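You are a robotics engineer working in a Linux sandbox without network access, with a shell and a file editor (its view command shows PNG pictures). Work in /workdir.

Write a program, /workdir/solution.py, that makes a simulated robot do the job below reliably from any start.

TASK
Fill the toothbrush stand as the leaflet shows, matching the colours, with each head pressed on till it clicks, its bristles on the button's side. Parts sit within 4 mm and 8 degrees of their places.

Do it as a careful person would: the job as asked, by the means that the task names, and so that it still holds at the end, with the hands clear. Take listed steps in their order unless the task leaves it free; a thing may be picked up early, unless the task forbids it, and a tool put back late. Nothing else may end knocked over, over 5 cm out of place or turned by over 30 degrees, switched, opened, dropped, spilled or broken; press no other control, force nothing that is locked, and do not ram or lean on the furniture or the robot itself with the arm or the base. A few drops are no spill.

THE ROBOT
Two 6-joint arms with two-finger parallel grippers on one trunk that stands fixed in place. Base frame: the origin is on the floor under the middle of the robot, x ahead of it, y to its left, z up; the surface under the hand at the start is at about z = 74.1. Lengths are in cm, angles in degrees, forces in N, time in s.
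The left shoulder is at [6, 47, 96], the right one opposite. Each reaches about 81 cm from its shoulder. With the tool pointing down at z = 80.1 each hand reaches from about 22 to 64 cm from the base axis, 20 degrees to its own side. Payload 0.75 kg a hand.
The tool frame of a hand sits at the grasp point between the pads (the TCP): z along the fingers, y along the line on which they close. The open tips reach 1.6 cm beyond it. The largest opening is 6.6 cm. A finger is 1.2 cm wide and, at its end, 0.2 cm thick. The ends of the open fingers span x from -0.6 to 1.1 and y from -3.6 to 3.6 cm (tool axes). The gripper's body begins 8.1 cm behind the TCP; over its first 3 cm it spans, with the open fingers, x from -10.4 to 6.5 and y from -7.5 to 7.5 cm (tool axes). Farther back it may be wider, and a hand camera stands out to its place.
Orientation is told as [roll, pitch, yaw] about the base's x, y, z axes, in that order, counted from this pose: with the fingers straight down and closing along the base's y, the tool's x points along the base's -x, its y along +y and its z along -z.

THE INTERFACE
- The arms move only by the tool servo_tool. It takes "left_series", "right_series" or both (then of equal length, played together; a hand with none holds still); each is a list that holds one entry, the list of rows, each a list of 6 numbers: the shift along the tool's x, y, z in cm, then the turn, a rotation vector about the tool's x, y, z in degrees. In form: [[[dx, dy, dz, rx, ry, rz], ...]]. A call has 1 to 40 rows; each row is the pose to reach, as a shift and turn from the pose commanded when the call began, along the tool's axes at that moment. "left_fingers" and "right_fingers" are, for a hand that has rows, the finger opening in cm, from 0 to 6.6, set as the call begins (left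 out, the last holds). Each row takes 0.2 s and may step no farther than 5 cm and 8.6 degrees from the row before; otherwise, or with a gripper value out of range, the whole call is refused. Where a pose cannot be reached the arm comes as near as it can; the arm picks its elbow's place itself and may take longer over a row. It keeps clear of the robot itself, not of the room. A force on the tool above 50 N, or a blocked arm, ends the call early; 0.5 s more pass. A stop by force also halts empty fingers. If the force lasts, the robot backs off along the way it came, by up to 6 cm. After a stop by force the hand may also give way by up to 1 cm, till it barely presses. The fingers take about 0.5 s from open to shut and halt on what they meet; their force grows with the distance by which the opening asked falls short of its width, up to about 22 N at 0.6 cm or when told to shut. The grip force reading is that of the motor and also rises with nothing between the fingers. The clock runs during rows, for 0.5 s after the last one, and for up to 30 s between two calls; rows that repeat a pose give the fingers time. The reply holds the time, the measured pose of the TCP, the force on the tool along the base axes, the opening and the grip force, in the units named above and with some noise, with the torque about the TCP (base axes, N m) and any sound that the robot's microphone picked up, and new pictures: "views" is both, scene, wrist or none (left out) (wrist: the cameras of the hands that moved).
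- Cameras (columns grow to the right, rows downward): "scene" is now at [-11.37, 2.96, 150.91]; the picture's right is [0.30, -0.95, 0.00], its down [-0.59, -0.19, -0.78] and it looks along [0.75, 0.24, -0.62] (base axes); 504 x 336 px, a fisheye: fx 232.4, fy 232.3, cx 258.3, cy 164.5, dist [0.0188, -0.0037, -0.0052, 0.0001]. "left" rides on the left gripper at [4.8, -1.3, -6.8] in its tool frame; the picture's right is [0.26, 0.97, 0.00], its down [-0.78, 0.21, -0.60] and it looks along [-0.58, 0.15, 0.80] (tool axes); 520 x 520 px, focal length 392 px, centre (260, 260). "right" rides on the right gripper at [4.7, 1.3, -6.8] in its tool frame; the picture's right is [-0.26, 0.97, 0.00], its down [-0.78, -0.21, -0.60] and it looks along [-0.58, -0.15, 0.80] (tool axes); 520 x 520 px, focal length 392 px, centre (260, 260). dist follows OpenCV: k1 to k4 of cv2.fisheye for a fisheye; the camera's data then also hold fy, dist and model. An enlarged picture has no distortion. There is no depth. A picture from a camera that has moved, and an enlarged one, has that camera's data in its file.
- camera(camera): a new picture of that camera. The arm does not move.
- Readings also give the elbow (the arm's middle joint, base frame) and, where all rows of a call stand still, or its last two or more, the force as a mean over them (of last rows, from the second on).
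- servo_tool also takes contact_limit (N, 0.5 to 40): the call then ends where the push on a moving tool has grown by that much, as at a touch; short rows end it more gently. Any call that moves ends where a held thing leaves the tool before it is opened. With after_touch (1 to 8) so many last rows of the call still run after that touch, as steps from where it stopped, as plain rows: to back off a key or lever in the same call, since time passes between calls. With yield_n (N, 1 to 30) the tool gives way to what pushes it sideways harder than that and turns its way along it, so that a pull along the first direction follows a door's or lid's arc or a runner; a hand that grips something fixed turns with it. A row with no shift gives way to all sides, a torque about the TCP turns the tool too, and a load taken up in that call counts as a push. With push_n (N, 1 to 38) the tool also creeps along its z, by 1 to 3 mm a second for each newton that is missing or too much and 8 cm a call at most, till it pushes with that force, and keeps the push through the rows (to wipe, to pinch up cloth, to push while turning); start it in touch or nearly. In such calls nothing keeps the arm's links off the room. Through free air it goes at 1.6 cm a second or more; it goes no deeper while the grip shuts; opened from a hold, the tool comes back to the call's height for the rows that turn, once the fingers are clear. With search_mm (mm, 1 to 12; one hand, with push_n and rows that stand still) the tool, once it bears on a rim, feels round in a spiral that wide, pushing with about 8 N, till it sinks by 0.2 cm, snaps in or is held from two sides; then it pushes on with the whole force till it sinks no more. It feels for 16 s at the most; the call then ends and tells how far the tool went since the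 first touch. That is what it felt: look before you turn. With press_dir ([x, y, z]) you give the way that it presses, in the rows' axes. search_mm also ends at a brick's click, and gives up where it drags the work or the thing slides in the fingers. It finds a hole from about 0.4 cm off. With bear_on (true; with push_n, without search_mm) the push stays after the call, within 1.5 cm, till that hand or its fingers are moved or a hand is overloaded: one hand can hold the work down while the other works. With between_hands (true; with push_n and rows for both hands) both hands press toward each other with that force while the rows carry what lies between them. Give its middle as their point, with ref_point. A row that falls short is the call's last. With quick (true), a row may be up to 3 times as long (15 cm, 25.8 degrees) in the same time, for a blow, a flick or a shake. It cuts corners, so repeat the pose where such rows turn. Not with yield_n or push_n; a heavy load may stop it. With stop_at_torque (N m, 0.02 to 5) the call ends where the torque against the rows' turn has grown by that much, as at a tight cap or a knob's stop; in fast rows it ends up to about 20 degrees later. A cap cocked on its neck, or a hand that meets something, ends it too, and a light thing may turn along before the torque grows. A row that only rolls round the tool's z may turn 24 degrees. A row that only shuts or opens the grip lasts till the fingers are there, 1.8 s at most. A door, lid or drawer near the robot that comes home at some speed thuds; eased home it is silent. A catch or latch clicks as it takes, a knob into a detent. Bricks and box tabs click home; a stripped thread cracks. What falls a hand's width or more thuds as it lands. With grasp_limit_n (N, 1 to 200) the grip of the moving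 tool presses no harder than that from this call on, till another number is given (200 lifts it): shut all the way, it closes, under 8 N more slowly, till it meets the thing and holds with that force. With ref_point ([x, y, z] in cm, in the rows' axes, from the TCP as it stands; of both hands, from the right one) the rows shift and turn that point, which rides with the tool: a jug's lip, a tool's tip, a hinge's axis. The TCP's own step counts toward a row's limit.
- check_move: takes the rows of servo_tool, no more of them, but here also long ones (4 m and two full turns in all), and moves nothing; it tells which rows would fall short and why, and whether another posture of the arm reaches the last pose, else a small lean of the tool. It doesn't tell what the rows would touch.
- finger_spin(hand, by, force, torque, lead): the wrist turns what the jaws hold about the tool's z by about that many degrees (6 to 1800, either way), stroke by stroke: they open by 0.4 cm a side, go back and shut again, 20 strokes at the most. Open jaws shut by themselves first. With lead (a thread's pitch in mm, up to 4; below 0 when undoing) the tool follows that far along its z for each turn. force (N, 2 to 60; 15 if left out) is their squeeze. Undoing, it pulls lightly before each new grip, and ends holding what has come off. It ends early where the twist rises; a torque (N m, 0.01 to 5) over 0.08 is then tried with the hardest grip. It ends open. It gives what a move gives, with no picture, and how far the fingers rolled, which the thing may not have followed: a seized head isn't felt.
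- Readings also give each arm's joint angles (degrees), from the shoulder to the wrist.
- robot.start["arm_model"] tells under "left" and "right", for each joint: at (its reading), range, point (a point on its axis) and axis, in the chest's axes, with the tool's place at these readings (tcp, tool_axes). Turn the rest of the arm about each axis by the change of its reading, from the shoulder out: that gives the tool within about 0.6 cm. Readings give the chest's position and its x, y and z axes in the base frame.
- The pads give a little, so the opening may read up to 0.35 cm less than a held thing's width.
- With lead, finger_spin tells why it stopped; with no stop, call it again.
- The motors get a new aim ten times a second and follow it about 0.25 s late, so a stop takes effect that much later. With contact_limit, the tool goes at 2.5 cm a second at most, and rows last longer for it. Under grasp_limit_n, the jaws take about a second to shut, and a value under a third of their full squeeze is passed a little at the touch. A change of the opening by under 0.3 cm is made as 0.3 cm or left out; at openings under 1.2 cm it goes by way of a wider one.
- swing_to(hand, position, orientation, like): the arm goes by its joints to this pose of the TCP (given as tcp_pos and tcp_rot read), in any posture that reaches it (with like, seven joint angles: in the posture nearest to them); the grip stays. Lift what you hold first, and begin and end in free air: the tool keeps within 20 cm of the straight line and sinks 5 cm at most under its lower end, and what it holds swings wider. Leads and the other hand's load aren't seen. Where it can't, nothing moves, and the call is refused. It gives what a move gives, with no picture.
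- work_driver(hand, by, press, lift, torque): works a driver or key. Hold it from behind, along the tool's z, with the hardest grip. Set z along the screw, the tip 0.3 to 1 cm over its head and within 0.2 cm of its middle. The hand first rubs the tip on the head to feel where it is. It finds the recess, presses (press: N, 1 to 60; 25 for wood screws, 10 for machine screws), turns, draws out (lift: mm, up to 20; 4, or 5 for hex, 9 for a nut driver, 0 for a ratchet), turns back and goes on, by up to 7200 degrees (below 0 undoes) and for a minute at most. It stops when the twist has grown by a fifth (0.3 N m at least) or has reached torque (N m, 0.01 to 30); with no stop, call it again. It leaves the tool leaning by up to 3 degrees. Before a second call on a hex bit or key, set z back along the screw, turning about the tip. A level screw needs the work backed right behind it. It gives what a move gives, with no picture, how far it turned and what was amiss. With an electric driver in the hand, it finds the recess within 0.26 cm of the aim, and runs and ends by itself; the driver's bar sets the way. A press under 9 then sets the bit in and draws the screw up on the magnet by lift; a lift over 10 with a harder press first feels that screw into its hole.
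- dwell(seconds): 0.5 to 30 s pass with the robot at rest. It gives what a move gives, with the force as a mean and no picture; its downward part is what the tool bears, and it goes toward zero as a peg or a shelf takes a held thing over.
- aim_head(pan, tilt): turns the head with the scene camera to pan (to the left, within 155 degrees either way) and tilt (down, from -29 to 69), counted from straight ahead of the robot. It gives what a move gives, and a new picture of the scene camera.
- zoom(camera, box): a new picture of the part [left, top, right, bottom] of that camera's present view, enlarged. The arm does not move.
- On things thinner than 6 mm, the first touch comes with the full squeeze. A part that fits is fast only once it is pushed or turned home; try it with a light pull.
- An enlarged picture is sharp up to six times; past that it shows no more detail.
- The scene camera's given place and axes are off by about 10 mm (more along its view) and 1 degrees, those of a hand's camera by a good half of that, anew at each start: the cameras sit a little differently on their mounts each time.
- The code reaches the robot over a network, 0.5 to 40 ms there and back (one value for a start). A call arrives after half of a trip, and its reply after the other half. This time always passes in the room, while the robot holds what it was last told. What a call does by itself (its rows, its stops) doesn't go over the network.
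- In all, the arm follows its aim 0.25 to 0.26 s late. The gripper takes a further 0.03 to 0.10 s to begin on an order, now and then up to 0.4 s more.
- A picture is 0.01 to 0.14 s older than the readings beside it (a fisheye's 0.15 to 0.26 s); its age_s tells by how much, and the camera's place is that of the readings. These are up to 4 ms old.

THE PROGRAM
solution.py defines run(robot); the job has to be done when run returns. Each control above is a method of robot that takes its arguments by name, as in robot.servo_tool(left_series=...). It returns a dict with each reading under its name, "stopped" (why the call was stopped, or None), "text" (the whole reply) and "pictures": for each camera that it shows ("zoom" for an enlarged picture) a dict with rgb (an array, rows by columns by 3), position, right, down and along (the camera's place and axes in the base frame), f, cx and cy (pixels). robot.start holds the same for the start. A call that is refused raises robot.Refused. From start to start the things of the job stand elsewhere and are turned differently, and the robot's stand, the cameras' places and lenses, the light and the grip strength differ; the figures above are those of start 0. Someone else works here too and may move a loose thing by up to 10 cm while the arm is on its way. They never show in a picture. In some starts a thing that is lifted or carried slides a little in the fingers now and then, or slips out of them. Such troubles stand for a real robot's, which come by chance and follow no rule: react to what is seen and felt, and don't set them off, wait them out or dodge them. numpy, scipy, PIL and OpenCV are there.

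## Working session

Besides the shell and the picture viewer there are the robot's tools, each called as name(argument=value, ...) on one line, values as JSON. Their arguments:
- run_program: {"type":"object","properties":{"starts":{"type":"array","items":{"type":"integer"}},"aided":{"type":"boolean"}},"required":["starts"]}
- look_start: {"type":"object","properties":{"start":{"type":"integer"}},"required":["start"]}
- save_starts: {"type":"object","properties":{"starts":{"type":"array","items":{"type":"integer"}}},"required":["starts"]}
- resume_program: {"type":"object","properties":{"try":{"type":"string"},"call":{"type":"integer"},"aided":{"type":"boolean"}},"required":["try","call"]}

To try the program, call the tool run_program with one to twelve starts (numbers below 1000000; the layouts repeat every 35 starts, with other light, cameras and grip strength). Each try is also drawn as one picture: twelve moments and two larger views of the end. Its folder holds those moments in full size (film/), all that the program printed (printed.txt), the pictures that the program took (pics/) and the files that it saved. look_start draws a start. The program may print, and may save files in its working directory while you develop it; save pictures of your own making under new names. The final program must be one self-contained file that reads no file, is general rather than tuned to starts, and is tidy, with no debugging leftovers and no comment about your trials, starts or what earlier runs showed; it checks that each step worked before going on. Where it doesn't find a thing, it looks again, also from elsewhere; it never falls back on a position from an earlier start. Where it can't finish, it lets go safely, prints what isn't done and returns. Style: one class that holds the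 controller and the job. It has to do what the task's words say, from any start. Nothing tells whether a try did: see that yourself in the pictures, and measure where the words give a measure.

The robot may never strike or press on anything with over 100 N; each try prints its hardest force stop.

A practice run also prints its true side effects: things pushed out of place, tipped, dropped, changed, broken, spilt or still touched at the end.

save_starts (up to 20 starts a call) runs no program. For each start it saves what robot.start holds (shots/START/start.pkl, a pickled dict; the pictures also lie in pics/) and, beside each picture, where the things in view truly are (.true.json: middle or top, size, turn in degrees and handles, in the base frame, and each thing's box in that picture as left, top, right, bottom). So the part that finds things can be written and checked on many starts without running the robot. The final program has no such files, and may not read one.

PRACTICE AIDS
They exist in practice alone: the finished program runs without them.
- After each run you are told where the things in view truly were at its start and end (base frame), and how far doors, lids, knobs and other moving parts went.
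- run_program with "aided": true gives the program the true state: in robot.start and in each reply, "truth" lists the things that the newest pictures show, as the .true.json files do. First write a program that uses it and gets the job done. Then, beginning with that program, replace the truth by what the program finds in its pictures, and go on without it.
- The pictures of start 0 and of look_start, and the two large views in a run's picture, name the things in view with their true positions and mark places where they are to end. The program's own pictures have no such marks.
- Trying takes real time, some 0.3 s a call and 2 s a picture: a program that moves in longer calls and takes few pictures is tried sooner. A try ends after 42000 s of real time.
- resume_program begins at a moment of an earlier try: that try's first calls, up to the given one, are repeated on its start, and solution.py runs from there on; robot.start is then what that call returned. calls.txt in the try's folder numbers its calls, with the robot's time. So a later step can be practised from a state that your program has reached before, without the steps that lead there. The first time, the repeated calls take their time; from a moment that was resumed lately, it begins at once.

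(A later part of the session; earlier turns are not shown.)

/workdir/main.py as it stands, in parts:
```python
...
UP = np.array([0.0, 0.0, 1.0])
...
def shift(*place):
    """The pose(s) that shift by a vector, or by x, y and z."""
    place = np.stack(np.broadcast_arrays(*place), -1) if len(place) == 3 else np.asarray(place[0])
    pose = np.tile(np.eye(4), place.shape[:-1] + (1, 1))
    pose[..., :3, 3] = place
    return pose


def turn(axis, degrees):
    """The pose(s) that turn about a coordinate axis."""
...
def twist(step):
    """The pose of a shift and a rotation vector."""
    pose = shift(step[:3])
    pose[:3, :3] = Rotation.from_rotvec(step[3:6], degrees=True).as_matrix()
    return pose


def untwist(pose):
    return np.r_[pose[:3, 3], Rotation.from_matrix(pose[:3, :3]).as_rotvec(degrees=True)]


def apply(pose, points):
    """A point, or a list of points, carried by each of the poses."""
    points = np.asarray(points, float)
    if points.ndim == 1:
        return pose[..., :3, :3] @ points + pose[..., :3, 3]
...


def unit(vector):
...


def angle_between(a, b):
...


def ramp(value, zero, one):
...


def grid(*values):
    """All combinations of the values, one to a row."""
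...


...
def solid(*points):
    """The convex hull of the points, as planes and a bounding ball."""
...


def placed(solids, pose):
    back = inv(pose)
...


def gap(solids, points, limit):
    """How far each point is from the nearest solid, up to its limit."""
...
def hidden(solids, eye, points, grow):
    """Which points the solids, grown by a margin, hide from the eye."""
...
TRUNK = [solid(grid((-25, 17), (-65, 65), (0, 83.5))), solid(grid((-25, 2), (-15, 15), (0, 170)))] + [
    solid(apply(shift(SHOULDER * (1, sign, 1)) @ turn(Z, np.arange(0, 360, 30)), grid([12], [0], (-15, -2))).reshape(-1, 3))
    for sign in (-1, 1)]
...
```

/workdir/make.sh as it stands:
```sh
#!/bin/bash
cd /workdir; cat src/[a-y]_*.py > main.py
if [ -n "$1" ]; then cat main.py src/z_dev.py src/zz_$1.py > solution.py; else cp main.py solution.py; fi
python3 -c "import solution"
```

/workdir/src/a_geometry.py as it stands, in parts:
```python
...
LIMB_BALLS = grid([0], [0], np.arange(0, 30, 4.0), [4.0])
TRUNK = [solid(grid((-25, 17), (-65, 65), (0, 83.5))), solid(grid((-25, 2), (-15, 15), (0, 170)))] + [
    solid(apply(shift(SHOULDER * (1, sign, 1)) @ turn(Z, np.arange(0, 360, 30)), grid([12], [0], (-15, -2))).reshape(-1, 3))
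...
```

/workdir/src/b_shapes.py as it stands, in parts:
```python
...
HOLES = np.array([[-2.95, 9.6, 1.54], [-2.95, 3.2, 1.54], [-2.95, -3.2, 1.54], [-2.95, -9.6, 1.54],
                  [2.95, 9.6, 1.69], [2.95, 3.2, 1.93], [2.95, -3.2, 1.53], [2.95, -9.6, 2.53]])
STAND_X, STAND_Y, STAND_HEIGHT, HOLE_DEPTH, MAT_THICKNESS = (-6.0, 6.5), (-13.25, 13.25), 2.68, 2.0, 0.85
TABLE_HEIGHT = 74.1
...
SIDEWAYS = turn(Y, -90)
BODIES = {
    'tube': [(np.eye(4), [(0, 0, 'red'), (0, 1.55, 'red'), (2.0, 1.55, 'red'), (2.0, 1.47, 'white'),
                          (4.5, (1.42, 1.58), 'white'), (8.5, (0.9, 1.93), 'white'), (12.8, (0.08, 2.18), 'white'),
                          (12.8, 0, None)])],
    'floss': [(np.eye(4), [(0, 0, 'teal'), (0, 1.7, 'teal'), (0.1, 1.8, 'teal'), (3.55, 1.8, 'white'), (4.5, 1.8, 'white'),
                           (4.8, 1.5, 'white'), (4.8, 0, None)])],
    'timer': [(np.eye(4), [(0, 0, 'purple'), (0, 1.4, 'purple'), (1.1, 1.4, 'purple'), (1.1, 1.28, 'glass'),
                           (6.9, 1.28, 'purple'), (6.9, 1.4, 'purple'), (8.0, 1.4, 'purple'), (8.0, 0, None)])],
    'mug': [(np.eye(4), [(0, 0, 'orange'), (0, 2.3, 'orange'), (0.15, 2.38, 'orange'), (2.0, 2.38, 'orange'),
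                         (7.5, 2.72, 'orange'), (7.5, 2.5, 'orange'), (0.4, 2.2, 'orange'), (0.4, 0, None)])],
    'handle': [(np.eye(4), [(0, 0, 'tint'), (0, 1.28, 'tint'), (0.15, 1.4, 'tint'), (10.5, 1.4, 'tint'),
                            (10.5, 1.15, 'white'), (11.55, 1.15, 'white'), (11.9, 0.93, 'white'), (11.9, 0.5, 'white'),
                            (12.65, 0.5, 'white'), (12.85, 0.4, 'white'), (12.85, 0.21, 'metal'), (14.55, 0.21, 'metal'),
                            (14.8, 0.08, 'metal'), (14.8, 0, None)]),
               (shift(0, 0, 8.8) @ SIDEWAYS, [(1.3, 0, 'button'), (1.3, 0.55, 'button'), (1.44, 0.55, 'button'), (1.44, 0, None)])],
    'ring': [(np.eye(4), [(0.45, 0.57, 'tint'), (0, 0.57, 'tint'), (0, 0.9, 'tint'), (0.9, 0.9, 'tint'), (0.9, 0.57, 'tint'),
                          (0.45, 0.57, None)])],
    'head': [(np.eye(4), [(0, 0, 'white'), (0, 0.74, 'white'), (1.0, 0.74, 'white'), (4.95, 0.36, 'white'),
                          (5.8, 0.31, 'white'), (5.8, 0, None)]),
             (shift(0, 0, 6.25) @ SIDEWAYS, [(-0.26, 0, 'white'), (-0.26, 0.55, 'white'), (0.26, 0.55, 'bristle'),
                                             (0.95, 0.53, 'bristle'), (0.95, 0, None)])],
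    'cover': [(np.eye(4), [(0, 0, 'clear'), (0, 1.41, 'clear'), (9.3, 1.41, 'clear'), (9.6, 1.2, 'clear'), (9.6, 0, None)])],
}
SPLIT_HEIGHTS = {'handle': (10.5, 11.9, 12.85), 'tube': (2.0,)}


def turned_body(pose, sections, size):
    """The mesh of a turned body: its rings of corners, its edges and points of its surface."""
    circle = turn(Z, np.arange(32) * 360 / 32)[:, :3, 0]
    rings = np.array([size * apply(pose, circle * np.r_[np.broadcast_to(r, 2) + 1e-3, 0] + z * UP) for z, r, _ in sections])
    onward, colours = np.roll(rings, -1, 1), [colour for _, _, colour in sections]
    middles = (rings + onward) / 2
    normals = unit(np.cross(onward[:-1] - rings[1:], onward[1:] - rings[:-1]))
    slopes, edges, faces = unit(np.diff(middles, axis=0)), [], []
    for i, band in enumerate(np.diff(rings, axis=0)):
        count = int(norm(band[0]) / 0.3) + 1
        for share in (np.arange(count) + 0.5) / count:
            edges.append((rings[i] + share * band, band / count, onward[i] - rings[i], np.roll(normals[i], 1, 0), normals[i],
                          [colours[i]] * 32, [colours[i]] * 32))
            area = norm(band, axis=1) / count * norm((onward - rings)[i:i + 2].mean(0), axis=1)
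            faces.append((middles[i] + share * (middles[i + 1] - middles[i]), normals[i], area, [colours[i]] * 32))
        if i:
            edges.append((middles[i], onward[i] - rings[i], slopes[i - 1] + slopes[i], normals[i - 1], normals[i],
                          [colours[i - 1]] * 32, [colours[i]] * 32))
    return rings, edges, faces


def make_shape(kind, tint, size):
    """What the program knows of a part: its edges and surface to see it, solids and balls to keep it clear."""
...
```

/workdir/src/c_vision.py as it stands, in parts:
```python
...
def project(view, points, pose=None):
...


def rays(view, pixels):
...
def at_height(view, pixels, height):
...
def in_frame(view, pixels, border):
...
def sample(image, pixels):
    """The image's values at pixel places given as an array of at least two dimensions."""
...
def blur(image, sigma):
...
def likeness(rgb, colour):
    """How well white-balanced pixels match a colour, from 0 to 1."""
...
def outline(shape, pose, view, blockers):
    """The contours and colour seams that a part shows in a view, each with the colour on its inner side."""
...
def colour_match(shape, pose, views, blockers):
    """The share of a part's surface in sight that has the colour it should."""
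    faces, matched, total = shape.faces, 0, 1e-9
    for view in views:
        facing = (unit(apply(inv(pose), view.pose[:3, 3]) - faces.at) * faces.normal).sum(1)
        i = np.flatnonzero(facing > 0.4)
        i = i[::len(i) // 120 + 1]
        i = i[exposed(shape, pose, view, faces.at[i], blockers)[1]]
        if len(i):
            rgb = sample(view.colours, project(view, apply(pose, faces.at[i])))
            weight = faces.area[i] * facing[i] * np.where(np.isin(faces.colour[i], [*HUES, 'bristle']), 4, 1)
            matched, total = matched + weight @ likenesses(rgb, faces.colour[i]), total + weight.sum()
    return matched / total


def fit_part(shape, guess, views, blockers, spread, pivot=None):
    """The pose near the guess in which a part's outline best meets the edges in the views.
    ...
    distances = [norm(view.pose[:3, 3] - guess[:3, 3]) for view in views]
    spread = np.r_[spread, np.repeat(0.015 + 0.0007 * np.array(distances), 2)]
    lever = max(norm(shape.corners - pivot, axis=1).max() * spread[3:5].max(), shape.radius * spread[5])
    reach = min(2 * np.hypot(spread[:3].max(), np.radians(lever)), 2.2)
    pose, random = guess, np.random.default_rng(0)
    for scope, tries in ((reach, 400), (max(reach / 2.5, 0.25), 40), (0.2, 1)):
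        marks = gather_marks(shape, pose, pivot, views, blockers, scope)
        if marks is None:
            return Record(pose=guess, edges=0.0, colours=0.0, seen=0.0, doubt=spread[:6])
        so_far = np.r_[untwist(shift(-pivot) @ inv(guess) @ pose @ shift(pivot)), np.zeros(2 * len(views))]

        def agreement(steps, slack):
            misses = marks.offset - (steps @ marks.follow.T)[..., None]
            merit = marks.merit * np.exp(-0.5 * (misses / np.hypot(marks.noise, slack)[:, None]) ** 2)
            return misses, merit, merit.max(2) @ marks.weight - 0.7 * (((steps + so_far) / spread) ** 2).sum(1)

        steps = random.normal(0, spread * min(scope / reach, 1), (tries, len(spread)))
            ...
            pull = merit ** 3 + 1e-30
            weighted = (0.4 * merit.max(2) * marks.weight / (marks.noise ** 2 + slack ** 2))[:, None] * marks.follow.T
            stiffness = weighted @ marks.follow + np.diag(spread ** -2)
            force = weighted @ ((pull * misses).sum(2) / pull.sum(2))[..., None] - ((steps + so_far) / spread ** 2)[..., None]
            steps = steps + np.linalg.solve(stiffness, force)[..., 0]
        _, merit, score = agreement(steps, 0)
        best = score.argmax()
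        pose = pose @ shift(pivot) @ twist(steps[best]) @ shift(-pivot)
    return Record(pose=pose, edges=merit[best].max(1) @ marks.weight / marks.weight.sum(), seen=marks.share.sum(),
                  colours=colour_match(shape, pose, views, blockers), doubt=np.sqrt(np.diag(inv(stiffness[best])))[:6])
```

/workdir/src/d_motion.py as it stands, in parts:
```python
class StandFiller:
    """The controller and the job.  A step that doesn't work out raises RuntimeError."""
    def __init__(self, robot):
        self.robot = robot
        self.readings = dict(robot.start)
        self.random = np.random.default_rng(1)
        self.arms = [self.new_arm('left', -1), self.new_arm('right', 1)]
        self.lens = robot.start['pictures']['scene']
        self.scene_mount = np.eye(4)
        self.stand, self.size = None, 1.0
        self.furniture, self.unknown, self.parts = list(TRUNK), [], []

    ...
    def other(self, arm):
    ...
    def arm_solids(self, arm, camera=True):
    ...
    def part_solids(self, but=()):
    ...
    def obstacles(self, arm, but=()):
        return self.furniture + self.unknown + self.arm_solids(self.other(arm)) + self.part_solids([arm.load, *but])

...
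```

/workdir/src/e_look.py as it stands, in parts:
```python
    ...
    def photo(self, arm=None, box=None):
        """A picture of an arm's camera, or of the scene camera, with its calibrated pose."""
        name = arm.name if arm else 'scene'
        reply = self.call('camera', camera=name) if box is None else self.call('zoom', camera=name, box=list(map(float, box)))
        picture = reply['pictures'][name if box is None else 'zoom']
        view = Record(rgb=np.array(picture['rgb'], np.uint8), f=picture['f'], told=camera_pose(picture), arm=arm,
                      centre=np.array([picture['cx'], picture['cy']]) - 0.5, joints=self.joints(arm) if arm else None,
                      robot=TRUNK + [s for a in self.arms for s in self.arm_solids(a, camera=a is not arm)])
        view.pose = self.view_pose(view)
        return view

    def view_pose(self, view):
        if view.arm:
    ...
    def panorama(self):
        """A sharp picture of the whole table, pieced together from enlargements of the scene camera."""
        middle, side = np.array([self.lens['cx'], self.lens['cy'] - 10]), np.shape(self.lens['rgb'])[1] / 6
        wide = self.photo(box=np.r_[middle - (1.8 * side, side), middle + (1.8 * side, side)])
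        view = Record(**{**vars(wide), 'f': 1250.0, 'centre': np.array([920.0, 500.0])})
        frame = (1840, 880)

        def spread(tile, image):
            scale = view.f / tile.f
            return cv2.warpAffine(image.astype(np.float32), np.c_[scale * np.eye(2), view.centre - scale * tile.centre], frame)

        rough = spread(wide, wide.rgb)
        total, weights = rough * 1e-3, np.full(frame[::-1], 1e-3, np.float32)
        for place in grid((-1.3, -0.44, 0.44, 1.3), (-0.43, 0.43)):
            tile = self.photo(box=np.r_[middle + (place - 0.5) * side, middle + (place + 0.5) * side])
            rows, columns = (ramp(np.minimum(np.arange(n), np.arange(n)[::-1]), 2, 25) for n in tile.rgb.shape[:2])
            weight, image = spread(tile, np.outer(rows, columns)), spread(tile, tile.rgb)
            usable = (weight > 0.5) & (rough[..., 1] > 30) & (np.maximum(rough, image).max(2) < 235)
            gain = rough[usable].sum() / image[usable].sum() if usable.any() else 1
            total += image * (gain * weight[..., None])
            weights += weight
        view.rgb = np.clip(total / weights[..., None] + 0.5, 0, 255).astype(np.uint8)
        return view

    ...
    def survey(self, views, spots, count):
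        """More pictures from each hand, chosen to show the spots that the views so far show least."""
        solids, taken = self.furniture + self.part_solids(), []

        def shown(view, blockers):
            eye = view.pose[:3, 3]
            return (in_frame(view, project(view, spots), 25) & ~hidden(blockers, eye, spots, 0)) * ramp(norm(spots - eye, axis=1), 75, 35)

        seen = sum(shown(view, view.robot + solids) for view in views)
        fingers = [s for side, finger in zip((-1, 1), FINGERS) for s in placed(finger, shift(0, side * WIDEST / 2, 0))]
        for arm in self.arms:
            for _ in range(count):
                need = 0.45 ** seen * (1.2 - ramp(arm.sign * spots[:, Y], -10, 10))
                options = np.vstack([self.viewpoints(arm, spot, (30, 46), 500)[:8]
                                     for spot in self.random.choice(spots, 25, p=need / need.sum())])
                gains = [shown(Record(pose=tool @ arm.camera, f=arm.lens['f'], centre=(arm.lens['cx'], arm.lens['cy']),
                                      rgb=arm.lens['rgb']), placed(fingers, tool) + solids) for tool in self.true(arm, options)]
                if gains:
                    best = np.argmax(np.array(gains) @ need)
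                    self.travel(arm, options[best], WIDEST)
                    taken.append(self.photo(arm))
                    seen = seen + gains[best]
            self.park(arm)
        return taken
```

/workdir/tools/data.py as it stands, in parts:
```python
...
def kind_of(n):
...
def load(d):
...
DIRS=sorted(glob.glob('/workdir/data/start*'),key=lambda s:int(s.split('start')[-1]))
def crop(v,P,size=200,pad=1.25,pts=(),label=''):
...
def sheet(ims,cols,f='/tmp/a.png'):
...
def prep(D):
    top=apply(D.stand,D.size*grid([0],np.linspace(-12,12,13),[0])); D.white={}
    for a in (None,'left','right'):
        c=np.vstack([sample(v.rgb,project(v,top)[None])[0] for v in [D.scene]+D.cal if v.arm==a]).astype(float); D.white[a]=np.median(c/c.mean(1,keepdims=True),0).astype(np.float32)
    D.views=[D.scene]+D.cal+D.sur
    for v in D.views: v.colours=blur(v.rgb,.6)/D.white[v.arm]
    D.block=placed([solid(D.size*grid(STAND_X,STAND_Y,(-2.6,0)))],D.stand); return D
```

```bash
cd /workdir && python3 - <<'EOF'
p='src/b_shapes.py'; s=open(p).read()
a=s.index("BODIES = {"); b=s.index("def turned_body")
s=s[:a]+'''BODIES = {
    'tube': [(np.eye(4), [(0, 0, 'red'), (0, 1.5, 'red'), (0.15, 1.57, 'red'), (2.2, 1.57, 'red'), (2.2, 1.45, 'white'),
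                          (4.5, (1.46, 1.58), 'white'), (8.5, (0.97, 1.9), 'white'), (11.8, (0.2, 2.15), 'white'),
                          (12.8, (0.08, 2.2), 'white'), (12.8, 0, None)])],
    'floss': [(np.eye(4), [(0, 0, 'teal'), (0, 1.73, 'teal'), (0.15, 1.82, 'teal'), (3.55, 1.82, 'white'),
                           (4.53, 1.82, 'white'), (4.8, 1.53, 'white'), (4.8, 0, None)])],
    'timer': [(np.eye(4), [(0, 0, 'purple'), (0, 1.35, 'purple'), (0.15, 1.42, 'purple'), (1.1, 1.42, 'purple'),
                           (1.1, 1.28, 'glass'), (6.9, 1.28, 'purple'), (6.9, 1.42, 'purple'), (7.85, 1.42, 'purple'),
                           (8.0, 1.35, 'purple'), (8.0, 0, None)])],
    'mug': [(np.eye(4), [(0, 0, 'orange'), (0, 2.3, 'orange'), (0.15, 2.38, 'orange'), (2.2, 2.38, 'orange'),
                         (7.5, 2.74, 'orange'), (7.5, 2.51, 'orange'), (0.4, 2.2, 'orange'), (0.4, 0, None)])],
    'handle': [(np.eye(4), [(0, 0, 'tint'), (0, 1.26, 'tint'), (0.2, 1.43, 'tint'), (10.6, 1.43, 'tint'),
                            (10.6, 1.17, 'white'), (11.65, 1.17, 'white'), (12.0, 0.93, 'white'), (12.0, 0.52, 'white'),
                            (12.78, 0.52, 'white'), (12.98, 0.4, 'white'), (12.98, 0.2, 'metal'), (14.6, 0.2, 'metal'),
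                            (14.8, 0.08, 'metal'), (14.8, 0, None)]),
               (shift(0, 0, 8.8) @ SIDEWAYS, [(1.36, 0, 'button'), (1.36, 0.52, 'button'), (1.48, 0.52, 'button'),
                                              (1.48, 0, None)])],
    'ring': [(np.eye(4), [(0.45, 0.57, 'tint'), (0, 0.57, 'tint'), (0, 0.89, 'tint'), (0.9, 0.89, 'tint'),
                          (0.9, 0.57, 'tint'), (0.45, 0.57, None)])],
    'head': [(np.eye(4), [(0, 0, 'white'), (0, 0.74, 'white'), (1.0, 0.74, 'white'), (4.95, 0.37, 'white'),
                          (5.8, 0.33, 'white'), (5.8, 0, None)]),
             (shift(0, 0, 6.24) @ SIDEWAYS, [(-0.29, 0, 'white'), (-0.29, 0.55, 'white'), (0.23, 0.55, 'bristle'),
                                             (0.95, 0.53, 'bristle'), (0.95, 0, None)])],
    'cover': [(np.eye(4), [(0, 0, 'clear'), (0, 1.44, 'clear'), (9.3, 1.44, 'clear'), (9.6, 1.24, 'clear'), (9.6, 0, None)])],
}
SPLIT_HEIGHTS = {'handle': (10.6, 12.0, 12.98), 'tube': (2.2,)}

# The colour by which a kind is looked for, places (x, z) inside that colour, and the radius of its patch.
TELLTALES = {'handle': ('tint', [(0, 1.5), (0, 5), (0, 9)], 1.4), 'mug': ('orange', [(0, 2), (0, 5.5)], 2.4),
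             'timer': ('purple', [(0, 0.6), (0, 7.4)], 1.2), 'floss': ('teal', [(0, 1.3)], 1.6),
             'tube': ('red', [(0, 0.8)], 1.4), 'head': ('bristle', [(-0.6, 6.24)], 0.5),
             'cover': ('clear', [(0, 1.2), (0, 3.6), (0, 6), (0, 8.4)], 1.4), 'ring': ('tint', [(0, 0.45)], 0.9)}


'''+s[b:]
s+='''

def ways_to_rest(shape):
    """The poses in which a part stands or lies on the level z = 0, in all headings."""
    headings = turn(Z, np.arange(0, 360, 15))
    standing = {'head': headings[::2], 'tube': headings[:12:2]}.get(shape.kind, headings[:1])
    lean = {'tube': 97, 'mug': 87, 'head': 92}.get(shape.kind, 90)
    lying = [headings @ turn(Y, lean) @ turn(Z, roll) for roll in ((-60, 60) if shape.kind == 'head' else (0,))]
    poses = np.concatenate([standing, lying[0][:12:2]] if shape.kind == 'ring' else [standing, *lying])
    return shift(0, 0, -apply(poses, shape.corners)[..., Z].min(1)) @ poses
'''
s=s.replace("2.68, 2.0, 0.85","2.7, 2.0, 0.8")
open(p,'w').write(s)

p='src/c_vision.py'; s=open(p).read()
s=s.replace("edges=0.0, colours=0.0, seen=0.0,","edges=0.0, colours=0.0, seen=0.0, evidence=0.0,")
s=s.replace("""    return Record(pose=pose, edges=merit[best].max(1) @ marks.weight / marks.weight.sum(), seen=marks.share.sum(),
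""","""    edges = merit[best].max(1) @ marks.weight / marks.weight.sum()
    return Record(pose=pose, edges=edges, evidence=(edges - 0.25) * marks.weight.sum(), seen=marks.share.sum(),
""")
s+='''

def middle_run(flags, start):
    """The first and last index of the run of true flags round start."""
    breaks = np.r_[-1, np.flatnonzero(~flags), len(flags)]
    return breaks[breaks < start].max() + 1, breaks[breaks > start].min() - 1


def feature_points(views):
    """Points in space where distinct features of the views meet."""
    sift, matcher, points = cv2.SIFT_create(600), cv2.BFMatcher(), [np.zeros((0, 3))]
    features = [sift.detectAndCompute(cv2.cvtColor(view.rgb, cv2.COLOR_RGB2GRAY), None) for view in views]
    for (a, (keys_a, traits_a)), (b, (keys_b, traits_b)) in itertools.combinations(zip(views, features), 2):
        base = b.pose[:3, 3] - a.pose[:3, 3]
        if min(len(keys_a), len(keys_b)) < 2 or not 7 < norm(base) < 40:
            continue
        pairs = [m for m, rival in matcher.knnMatch(traits_a, traits_b, k=2) if m.distance < 0.8 * rival.distance]
        if pairs:
            ray_a = unit(rays(a, [keys_a[m.queryIdx].pt for m in pairs]))
            ray_b = unit(rays(b, [keys_b[m.trainIdx].pt for m in pairs]))
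            across = np.cross(ray_a, ray_b)
            depth = (np.cross(base, ray_b) * across).sum(1) / ((across ** 2).sum(1) + 1e-9)
            good = (np.abs(unit(across) @ base) < 0.12) & (norm(across, axis=1) > 0.15) & (depth > 10)
            points.append((a.pose[:3, 3] + depth[:, None] * ray_a)[good])
    return np.vstack(points)
'''
open(p,'w').write(s)

p='src/e_look.py'; s=open(p).read()
s=s.replace("""        view.pose = self.view_pose(view)
        return view

    def view_pose""","""        return self.develop(view)

    def develop(self, view):
        view.pose = self.view_pose(view)
        view.colours = blur(view.rgb, 0.6) / self.white.get(view.arm.name if view.arm else 'scene', 1)
        return view

    def view_pose""")
s=s.replace("""0, 255).astype(np.uint8)
        return view""","""0, 255).astype(np.uint8)
        return self.develop(view)""")
s=s.replace("""        for view in views:
            view.pose = self.view_pose(view)
        return views[1:]
""","""        top = self.on_stand(grid([0], np.linspace(-12, 12, 13), [0]))
        for arm in (None, *self.arms):
            rgb = np.vstack([sample(v.rgb, project(v, top, self.view_pose(v))) for v in views if v.arm is arm]) + 1.0
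            self.white[arm.name if arm else 'scene'] = np.median(rgb / rgb.mean(1, keepdims=True), 0).astype(np.float32)
        return [self.develop(view) for view in views]

    def on_stand(self, points):
        \"\"\"Where points lie that are given against the stand of unit size.\"\"\"
        return apply(self.stand, self.size * np.asarray(points, float))

    def find_furniture(self, scene, views):
        \"\"\"Enters the stand, the mat, the table and the leaflet as things to keep clear of.\"\"\"
        xs, ys = np.arange(-25, 15, 0.1), np.arange(-44, 44, 0.1)
        rgb = sample(scene.colours, project(scene, self.on_stand(grid(xs, ys, [-STAND_HEIGHT]))).reshape(len(xs), len(ys), 2))
        change = np.log((blur(rgb, 1) + 5) / (np.median(rgb[np.abs(xs + 9) < 1][:, np.abs(ys) < 15], (0, 1)) + 5))
        mat = (change.mean(2) < 0.45) & (np.ptp(change, axis=2) < 0.16)
        front, back = xs[list(middle_run(mat[:, np.abs(np.abs(ys) - 23) < 8].mean(1) > 0.3, np.searchsorted(xs, -9)))]
        right, left = ys[list(middle_run((mat[(xs > front) & (xs < back)].mean(0) > 0.2) | (np.abs(ys) < 25), len(ys) // 2))]
        self.mat = np.array([[front, right], [max(back, STAND_X[1]), left]])
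        self.mat_top = self.stand[Z, 3] - self.size * STAND_HEIGHT
        self.table_top = self.mat_top - self.size * MAT_THICKNESS
        corners = grid(np.add(STAND_X, (1.5, -1.5)), np.add(STAND_Y, (1.5, -1.5)), (-STAND_HEIGHT, 0))
        self.screens = [solid(*self.on_stand(corners + 1.5 * turn(Z, np.arange(0, 360, 30))[:, None, :3, 0])), self.find_leaflet(views)]
        self.ground = [solid(self.on_stand(grid(*self.mat.T, (-5, -STAND_HEIGHT)))),
                       solid(grid((0, 150), (-120, 120), (50, self.table_top)))]

    def find_leaflet(self, views):
        \"\"\"A solid for the leaflet on its board: the steep plane behind the stand that bears the most print.\"\"\"
        points = apply(inv(self.stand), feature_points(views))
        points = points[(np.abs(points - (28, 0, 16)) < (22, 55, 18)).all(1)]
        best = np.zeros(len(points), bool)
        for a, b, c in self.random.choice(points, (300, 3)) if len(points) else ():
            normal = unit(np.cross(b - a, c - a))
            close = np.abs((points - a) @ normal) < 0.25
            if abs(normal[X]) > 0.5 and close.sum() > best.sum():
                best = close
        if best.sum() < 40:
            return placed([solid(grid((14, 40), (-18, 18), (-5, 28)))], self.stand)[0]
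        points = points[best]
        normal = np.linalg.svd(points - points.mean(0), full_matrices=False)[2][2]
        along = unit(np.cross(UP, normal))
        upward = np.cross(normal, along)
        places = np.sort((points - points.mean(0)) @ along)
        first, last = middle_run(np.r_[places[4:] - places[:-4] < 3], len(places) // 2)
        heights = np.array([-5, max(np.percentile(points[:, Z], 99) + 3, 24)]) - points[:, Z].mean()
        face = points.mean(0) + grid((places[first] - 1.5, places[last + 4] + 1.5), heights / upward[Z]) @ [along, upward]
        return placed([solid(face, face * (1, 1, 0) + (3, 0, -5))], self.stand)[0]
""")
s=s.replace("solids, taken = self.furniture + self.part_solids(), []","solids, taken = self.screens + self.part_solids(), []")
open(p,'w').write(s)
p='src/d_motion.py'; s=open(p).read()
s=s.replace("        self.scene_mount = np.eye(4)\n","        self.scene_mount, self.white = np.eye(4), {}\n")
s=s.replace("self.furniture, self.unknown, self.parts = list(TRUNK), [], []","self.mat = self.mat_top = self.table_top = None\n        self.screens, self.ground, self.unknown, self.parts = [], [], [], []")
s=s.replace("return self.furniture + self.unknown + self.arm_solids(self.other(arm)) + self.part_solids([arm.load, *but])","return (TRUNK + self.screens + self.ground + self.unknown + self.arm_solids(self.other(arm))\n                + self.part_solids([arm.load, *but]))")
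open(p,'w').write(s)
EOF
cat > src/f_find.py <<'EOF'

    # ------------------------------------------------------------------------ finding the parts

    def list_parts(self, views):
        """The parts in the leaflet's order; the dots on the stand's front give each brush its colour."""
        tints, votes = ('blue', 'pink', 'green', 'yellow'), np.zeros((4, 4))
        for hole, view in itertools.product(range(4), views):
            dot = self.on_stand(grid([STAND_X[0] - 0.05], HOLES[hole, Y] + np.linspace(-0.6, 0.6, 5), np.linspace(-2, -0.7, 5)))
            pixels = project(view, dot)
            shown = in_frame(view, pixels, 2) & ~hidden(self.screens + view.robot, view.pose[:3, 3], dot, 0)
            votes[hole] += [likeness(sample(view.colours, pixels), tint) @ shown for tint in tints]
        order = max(itertools.permutations(range(4)), key=lambda order: votes[range(4), order].sum())
        wanted = [(kind, None, 4 + n) for n, kind in enumerate(('tube', 'floss', 'timer', 'mug'))]
        wanted += [(kind, tints[order[hole]], hole) for kind in ('handle', 'ring') for hole in range(4)]
        wanted += [(kind, None, None) for kind in ('head', 'cover') for _ in range(4)]
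        self.parts = [Record(kind=kind, tint=tint, hole=hole, name=f'{tint} {kind}' if tint else kind, pose=None, done=False,
                             failures=0, shape=make_shape(kind, tint, self.size)) for kind, tint, hole in wanted]

    def fit(self, part, guess, views, spread, pivot=None):
        """Fits a part in those of the views that show it best and from the most different sides."""
        blockers = self.screens + self.part_solids([part])
        if len(views) > 6:
            axis = apply(guess, np.outer(np.linspace(0.1, 1, 5), UP * part.shape.height))
            eyes = np.array([view.pose[:3, 3] for view in views]) - axis[2]
            worth = np.array([view.f * (in_frame(view, project(view, axis), 10)
                                        & ~hidden(blockers + view.robot, view.pose[:3, 3], axis, 0)).mean() ** 2
                              for view in views]) / norm(eyes, axis=1).clip(25)
            chosen = []
            for _ in range(6):
                best = worth.argmax()
                chosen.append(views[best])
                worth *= ramp(angle_between(eyes, eyes[best]), -15, 35)
                worth[best] = -1
            views = chosen
        fit = fit_part(part.shape, guess, views, blockers, np.array(spread, float), pivot)
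        fit.quality = fit.edges * fit.colours * ramp(fit.seen, 0, 0.8)
        return fit

    def colour_map(self, colour, views):
        """A function that gives, for a height, how well the views agree on that colour over the table."""
        known, layers, maps = [p for p in self.parts if p.pose is not None], [], {}
        for view in views:
            small = view.colours[::2, ::2]
            lattice = np.stack(np.meshgrid(*(np.arange(5, n, 10) for n in view.rgb.shape[1::-1])), -1)
            floor = at_height(view, lattice.reshape(-1, 2), self.mat_top + 8)
            free = ~hidden(view.robot, view.pose[:3, 3], floor, 0.1).reshape(lattice.shape[:2])
            free = cv2.resize(free.astype(np.float32), small.shape[1::-1])
            for part in known:
                pixels = project(view, apply(part.pose, part.shape.corners * (1.12, 1.12, 1)))
                if np.abs(pixels).max() < 5000:
                    cv2.fillConvexPoly(free, cv2.convexHull((pixels / 2).round().astype(np.int32)), 0)
            layers.append(np.dstack([likeness(small, colour) * free, free]) * (1 if view.arm else 2))

        def at(height):
            height = round(height / CELL) * CELL
            if height not in maps:
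                total, cells = 0, np.array([[CELL, 0, AREA[0, X]], [0, CELL, AREA[0, Y]], [0, 0, height], [0, 0, 1]])
                counts = np.round((AREA[1] - AREA[0]) / CELL).astype(int)
                index = np.dstack([*np.indices(counts), np.ones(counts)])
                for view, layer in zip(views, layers):
                    pixels = project(view, index @ cells[:3].T).astype(np.float32) / 2
                    total = total + cv2.remap(layer, pixels.clip(-9, 9999), None, cv2.INTER_LINEAR)
                maps[height] = total[..., 0] / (total[..., 1] + 1)
            return maps[height]
        return at

    def guesses(self, part, views):
        """Resting poses of a part that put its telltale colour where the views show that colour, best first."""
        colour, marks, radius = TELLTALES[part.kind]
        level, found = self.colour_map(part.tint if colour == 'tint' else colour, views), []
        marks, soft = self.size * np.insert(np.array(marks, float), Y, 0, axis=1), 0.55 * radius / CELL
        taken = self.screens + self.part_solids([part])
        for rest, floor in itertools.product(ways_to_rest(part.shape), (self.table_top, self.mat_top, self.stand[Z, 3])):
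            score = 0
            for x, y, z in apply(rest, marks):
                layer = level(floor + z)
                score = score + cv2.warpAffine(layer, np.c_[np.eye(2), [-y / CELL, -x / CELL]], layer.shape[::-1]) ** 0.5
            score = (score / len(marks)) ** 2
            score = blur(score, soft) - 0.5 * blur(score, 3 * soft)
            for cell in np.argwhere((score > max(0.03, 0.4 * score.max())) & (score == cv2.dilate(score, np.ones((7, 7))))):
                found.append((score[tuple(cell)] * (1.2 if rest[Z, Z] > 0.9 else 1), shift(*(AREA[0] + CELL * cell), floor) @ rest, floor))
        poses = []
        for _, pose, floor in sorted(found, key=lambda entry: -entry[0])[:300]:
            axis = apply(pose, np.outer((0.2, 0.5, 0.8), UP * part.shape.height))
            borne = floor < self.stand[Z, 3] or gap(self.screens[:1], axis[1:2] * (1, 1, 0) + floor * UP, 1)[0] < 0.5
            if borne and gap(taken, axis, 3).min() > 0.4 * min(part.shape.radius, part.shape.height / 3):
                poses.append(pose)
        return poses

    def detect(self, part, views):
        """The best fit of a part anywhere on the table, or None."""
        poses, best, tried = self.guesses(part, views), None, []
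        middle = UP * part.shape.height / 2
        for pose in poses:
            if any(norm(apply(pose, middle) - apply(old, middle)) < 1.3 and norm(untwist(inv(old) @ pose)[3:]) < 35 for old in tried):
                continue
            tried.append(pose)
            lean = 25 if part.kind == 'ring' else 9
            fit = self.fit(part, pose, views, (0.4, 0.4, 0.5, lean, lean, 15))
            if best is None or fit.quality > best.quality:
                best = fit
            if len(tried) >= (4 if best.quality > 0.45 else 14 if best.quality > 0.33 else 30):
                break
        if best and part.kind in KEYED:
            best = max((self.fit(part, best.pose @ turn(Z, yaw), views, (0.15, 0.15, 0.15, 2, 2, 20))
                        for yaw in range(0, KEYED[part.kind], 40)), key=lambda fit: fit.evidence)
        return best if best and best.quality > 0.2 else None

    def detect_missing(self, views):
        """Looks for every part whose place isn't known."""
        missing = sorted((p for p in self.parts if p.pose is None), key=lambda p: list(TELLTALES).index(p.kind))
        for part in missing:
            fit = self.detect(part, views)
            part.pose = fit.pose if fit else None
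        for part in missing:
            if part.pose is not None:
                part.last = fit = self.fit(part, part.pose, views, (0.15, 0.15, 0.15, 3, 3, 5))
                part.pose = fit.pose if fit.quality > 0.25 else None
EOF
cat >> src/b_shapes.py <<'EOF'


# The turn after which a kind that isn't round looks the same again.
KEYED = {'tube': 180, 'handle': 360, 'head': 360}
# The stretch of table (least and greatest x and y) that is searched, and the width of its cells.
AREA, CELL = np.array([[15.0, -58.0], [83.0, 58.0]]), 0.4
EOF
cat >> tools/data.py <<'EOF'
def offline(D):
    s=StandFiller(Record(start=pickle.load(open('/workdir/shots/0/start.pkl','rb')))); s.stand,s.size,s.scene_mount=D.stand,D.size,D.scene_mount
    for a,b in zip(s.arms,D.arms): vars(a).update(b)
    return s
def align(A,B):
    x=least_squares(lambda x:(apply(twist(x),A-A.mean(0))+A.mean(0)-B).ravel(),np.zeros(6),loss='cauchy',f_scale=.1); return x.fun.reshape(-1,3)
EOF
cat > tools/det.py <<'EOF'
import sys; sys.path.insert(0,'/workdir/tools')
from data import *
from multiprocessing import Pool
def one(d):
    cv2.setNumThreads(1); D=prep(load(d)); s=offline(D); t0=time.time(); s.find_furniture(D.scene,D.cal); t1=time.time(); s.list_parts(D.views); s.detect_missing(D.views); t2=time.time()
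    im=D.scene.rgb.copy(); bad=[]; used=set()
    for p in s.parts:
        if p.pose is None: bad.append(p.name+' MISSING'); continue
        for u in outline(p.shape,p.pose,D.scene,[]).pixels: cv2.circle(im,tuple(u.round().astype(int)),1,(0,255,0),-1)
    cv2.polylines(im,[project(D.scene,s.on_stand(grid(*s.mat.T,[-2.7])))[[0,1,3,2]].astype(np.int32),project(D.scene,s.on_stand(grid(STAND_X,STAND_Y,[0])))[[0,1,3,2]].astype(np.int32)],True,(0,255,255),2)
    g=grid(range(0,1840,8),range(0,880,8)); 
    for u in g[hidden(s.screens[1:],D.scene.pose[:3,3],at_height(D.scene,g,s.table_top),0)]: cv2.circle(im,tuple(u.astype(int)),1,(255,0,0),-1)
    for t in D.truth:
        k,tint=kind_of(t['name']); c=[p for p in s.parts if p.kind==k and p.tint==tint and p.pose is not None]
        if not c: continue
        p=min(c,key=lambda p:norm(apply(p.pose,UP*p.shape.height/2)-t['centre'])); e=apply(p.pose,UP*p.shape.height/2)-t['centre']; tl=angle_between(p.pose[:3,2],UP); tl=min(tl,180-tl) if k=='ring' else tl
        m=KEYED.get(k,1); ey=(untwist(p.pose)[5]-t['yaw']-90+m/2)%m-m/2
        if norm(e)>1.3 or abs(e[2])>.4 or abs(tl-t['tilt'])>5 or abs(ey)>5: bad.append('%s %s tilt %.0f/%d yaw %.0f q%.2f'%(p.name,e,tl,t['tilt'],ey,p.last.quality))
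    cv2.imwrite('/tmp/det_%s.png'%d.split('start')[-1],im[...,::-1]); q=sorted((round(float(p.last.quality),2),p.name) for p in s.parts if p.pose is not None)
    pickle.dump((s.parts,s.screens,s.ground,s.mat,s.mat_top,s.table_top),open(d+'/parts.pkl','wb'))
    return '%s %.0f+%.0fs mat %s %s %s'%(d[-7:],t1-t0,t2-t1,s.mat.ravel().round(1),q[:2],bad)
if __name__=='__main__':
    for r in Pool(2).imap(one,[d for d in DIRS if len(sys.argv)<2 or d.split('start')[-1] in sys.argv[1:]]): print(r)
EOF
./make.sh collect; export OMP_NUM_THREADS=1 OPENBLAS_NUM_THREADS=1; python3 tools/det.py
```

```text
/start0 2+34s mat [-13.4 -35.2   6.9  35.2] [(0.35, 'blue ring'), (0.4, 'cover')] ['blue ring [ 0.51  0.22 -0.05] tilt 63/40 yaw 0 q0.35']
/start1 2+31s mat [-14.  -34.8   7.2  34.7] [(0.34, 'floss'), (0.36, 'yellow ring')] []
/start2 2+36s mat [-12.9 -34.4   6.6  34.4] [(0.33, 'cover'), (0.38, 'cover')] []
/start3 2+30s mat [-13.8 -39.    7.1  38.1] [(0.35, 'yellow ring'), (0.38, 'cover')] []
/start4 2+30s mat [-13.  -35.3   6.7  35.3] [(0.43, 'floss'), (0.43, 'green handle')] []
/start5 2+30s mat [-13.7 -35.7   7.1  35.7] [(0.4, 'floss'), (0.44, 'cover')] []
/start6 2+34s mat [-14.6 -39.4   7.5  39.7] [(0.36, 'cover'), (0.36, 'pink handle')] []
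/start7 2+30s mat [-13.4 -34.3   6.8  34.3] [(0.37, 'cover'), (0.39, 'pink handle')] []
/start8 1+26s mat [-12.9 -35.2   6.6  35.1] [(0.49, 'cover'), (0.51, 'green ring')] []
/start9 2+28s mat [-14.6 -37.1   7.4  37. ] [(0.42, 'floss'), (0.44, 'cover')] []
start10 2+30s mat [-13.8 -37.9   7.1  38. ] [(0.33, 'floss'), (0.4, 'cover')] []
start11 2+31s mat [-14.9 -39.9   7.7  39.9] [(0.34, 'cover'), (0.35, 'cover')] ['cover MISSING', 'cover [-35.82  12.31   3.24] tilt 0/90 yaw 0 q0.34']
```

```bash
cd /workdir && python3 tools/mont.py /tmp/a.png 1 1400 /tmp/det_11.png /tmp/det_2.png
```

```text
(no output)
```

View /tmp/a.png

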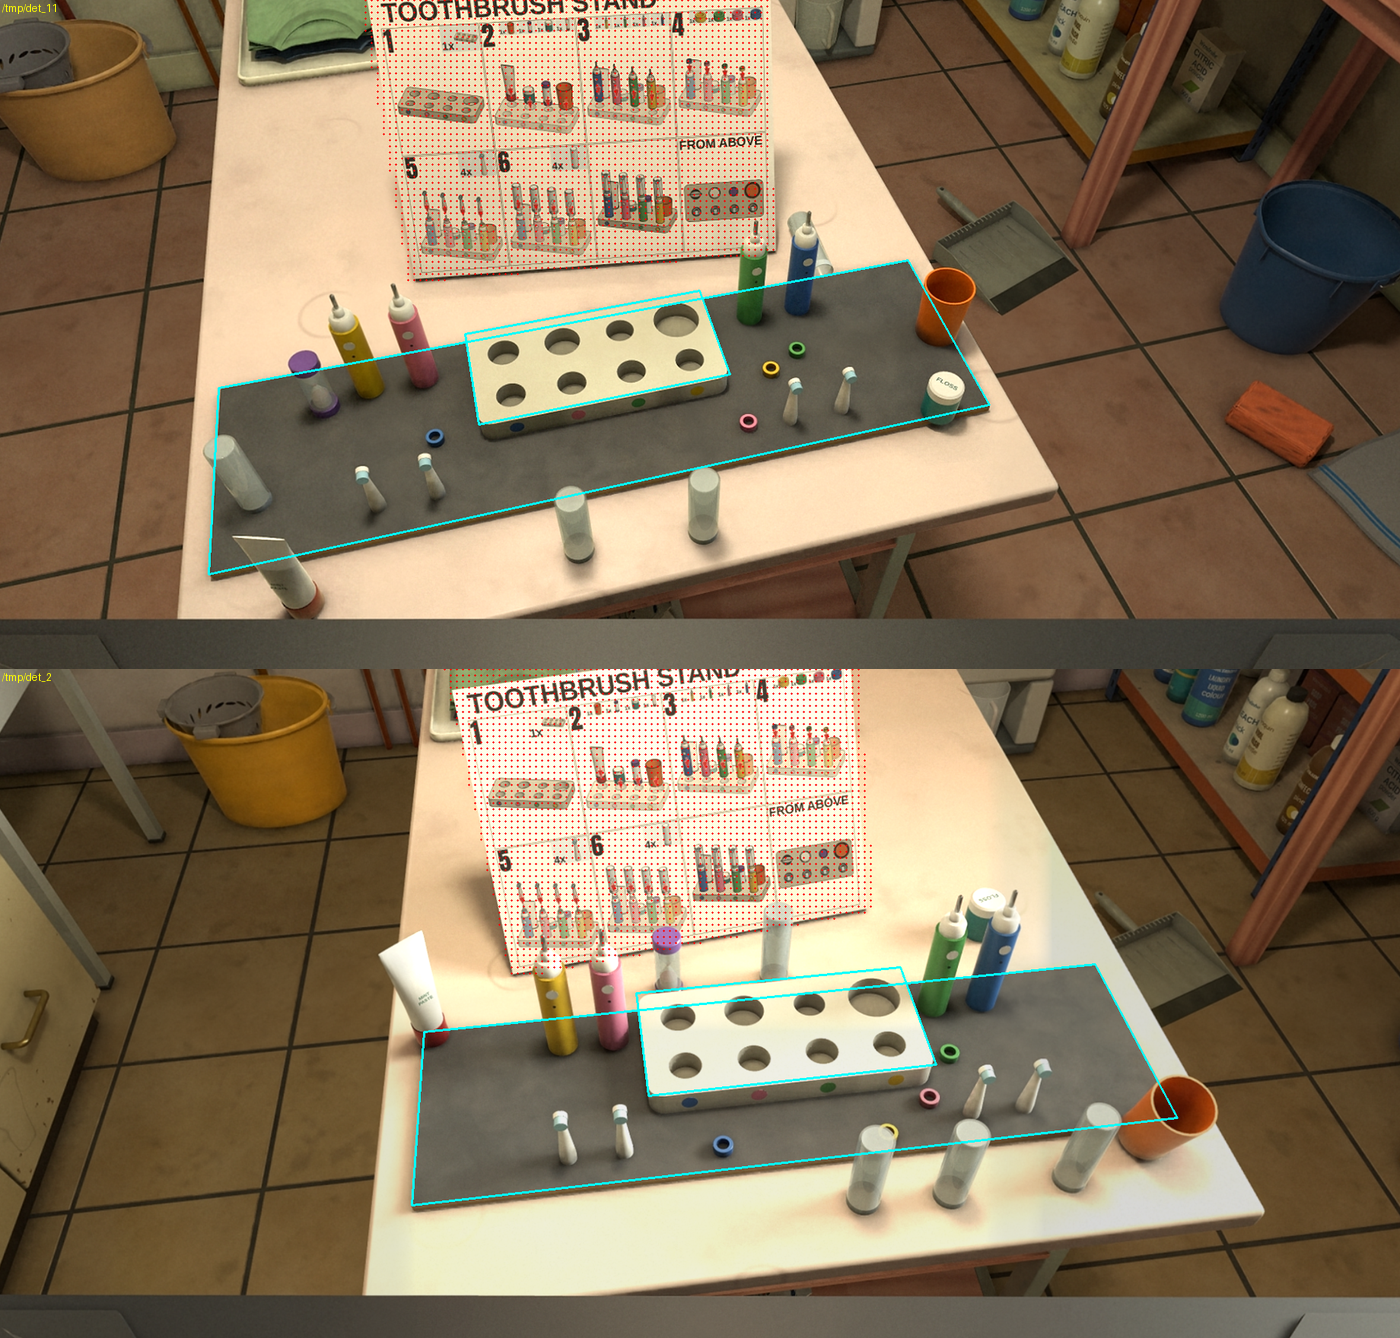

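```bash
cd /workdir && python3 - <<'EOF'
p='src/a_geometry.py'; s=open(p).read()
s=s.replace("solid(grid((-25, 17), (-65, 65), (0, 83.5))), solid(grid((-25, 2), (-15, 15), (0, 170)))]","solid(grid((-25, 17), (-65, 65), (0, 83.5))), solid(grid((-25, -4), (-15, 15), (0, 125)))]")
open(p,'w').write(s)
p='tools/data.py'; s=open(p).read()
s=s.replace("    for v in D.views: v.colours=","    for v in D.views: v.robot[1]=TRUNK[1]\n    for v in D.views: v.colours=")
open(p,'w').write(s)
EOF
./make.sh collect; export OMP_NUM_THREADS=1 OPENBLAS_NUM_THREADS=1; python3 tools/det.py | cut -c1-16,45-; cat > /tmp/t.py <<'EOF'
import sys; sys.path.insert(0,'/workdir/tools')
from data import *
D=prep(load(DIRS[11])); sh=make_shape('cover',0,D.size); ims=[]
P=np.array([66.9,-13.7,74.4])+grid((-5,5),(-3,3),(-1,1))
for v in D.views:
    if in_frame(v,project(v,P.mean(0)),10) and not hidden(v.robot,v.pose[:3,3],P.mean(0)[None],0)[0]: ims.append(crop(v,P,160))
# scene consistency
for d in DIRS[:12:2]:
    D=prep(load(d)); s=offline(D); s.parts,s.screens,*_=pickle.load(open(d+'/parts.pkl','rb')); E=[]
    for p in s.parts:
        if p.pose is None or p.kind in('cover',): continue
        f=s.fit(p,p.pose,D.views[1:],(.2,.2,.2,2,2,5))
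        if f.seen<2.5: continue
        g=s.fit(p,f.pose,[D.scene],(.3,.3,.3,.01,.01,.01)); E.append(np.r_[f.pose[1,3]-D.stand[1,3],((g.pose-f.pose)[:3,3]@D.scene.pose[:3,:2])*100])
    print(np.array(sorted(E,key=lambda e:e[0])).T.round().astype(int))
sheet(ims,10)
EOF
python3 /tmp/t.py
```

```text
/start0 2+29s ma[(0.4, 'cover'), (0.45, 'floss')] []
/start1 2+27s ma[(0.29, 'floss'), (0.39, 'yellow ring')] []
/start2 2+35s ma[(0.27, 'cover'), (0.29, 'cover')] ['cover MISSING', 'cover [-1.26 11.55 -0.05] tilt 1/0 yaw 0 q0.27']
/start3 2+26s ma[(0.35, 'yellow ring'), (0.38, 'cover')] []
/start4 2+28s ma[(0.35, 'floss'), (0.42, 'cover')] []
/start5 2+27s ma[(0.38, 'floss'), (0.42, 'cover')] []
/start6 2+33s ma[(0.27, 'cover'), (0.28, 'pink handle')] []
/start7 2+26s ma[(0.39, 'cover'), (0.4, 'pink handle')] []
/start8 1+24s ma[(0.48, 'cover'), (0.5, 'cover')] []
/start9 1+25s ma[(0.41, 'cover'), (0.43, 'floss')] []
start10 1+27s ma[(0.29, 'floss'), (0.41, 'cover')] []
start11 2+28s ma[(0.29, 'cover'), (0.32, 'cover')] ['cover MISSING', 'cover [-35.83  12.31   3.26] tilt 0/90 yaw -0 q0.29']
[[-37 -34 -22 -21 -17 -16 -15   8  12  16  17  17  21  22  37  39]
 [  4   3  -5   0  -4   3  -1  -3  -3  -1  -7  -7  -2  -6   5  -5]
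 [  5   0   0   2  -1   4   0   1   2  -1  -1   3  -1   2   5  -2]]
[[-34 -23 -23 -21 -18 -17 -16 -14 -10   6  12  15  17  20  22  36]
 [ -6   3   5  -6   1   4  -5   2   0   0  -3  -3  -5  -7  -1  -4]
 [  9   4   0   1  -1   3  -1   2   0   0   0  -3  -1   1   0   3]]
[[-34 -22 -21 -19 -17 -16   7   9  14  16  18  19  20  22  23  32]
 [ -7  -6   0   0  -8   0  -2  -3  -1  -2   1   2   5   2   4  10]
 [  2  -2  -2  -4  -3  -2   1   1   0  -1  -3   1  -3  -1  -5  -5]]
[[-33 -32 -25 -22 -19 -17 -16  -2  -1   3  15  16  18  20  23  30]
 [ 10   7   5   4   2   3   2   2   0  -1  -3  -4   4  -6   5   2]
 [  5  -4   2   1   1   5   1  -1   2   1  -1   1   2  -1   2   6]]
[[-35 -26 -23 -23 -21 -18 -17 -13  -1  10  17  18  20  23  23  36]
 [ -5  -2  -1  -8   1   0  -5   1   0  -1   2   3   4   2   9   3]
 [  2   4  -4  -1   3  -1   0   1   0   2  -5   0   0  -4   0   2]]
[[-27 -23 -22 -18 -18 -17 -16  -3   6  17  17  18  21  23  23  37]
 [ -4  -4   1   3  -5  -1   1  -1  -1   3  -1   0   7   6   1  13]
 [  0   2  -1   3   0   0   1   1  -1   5   0  -5   2   1  -5  -1]]
```

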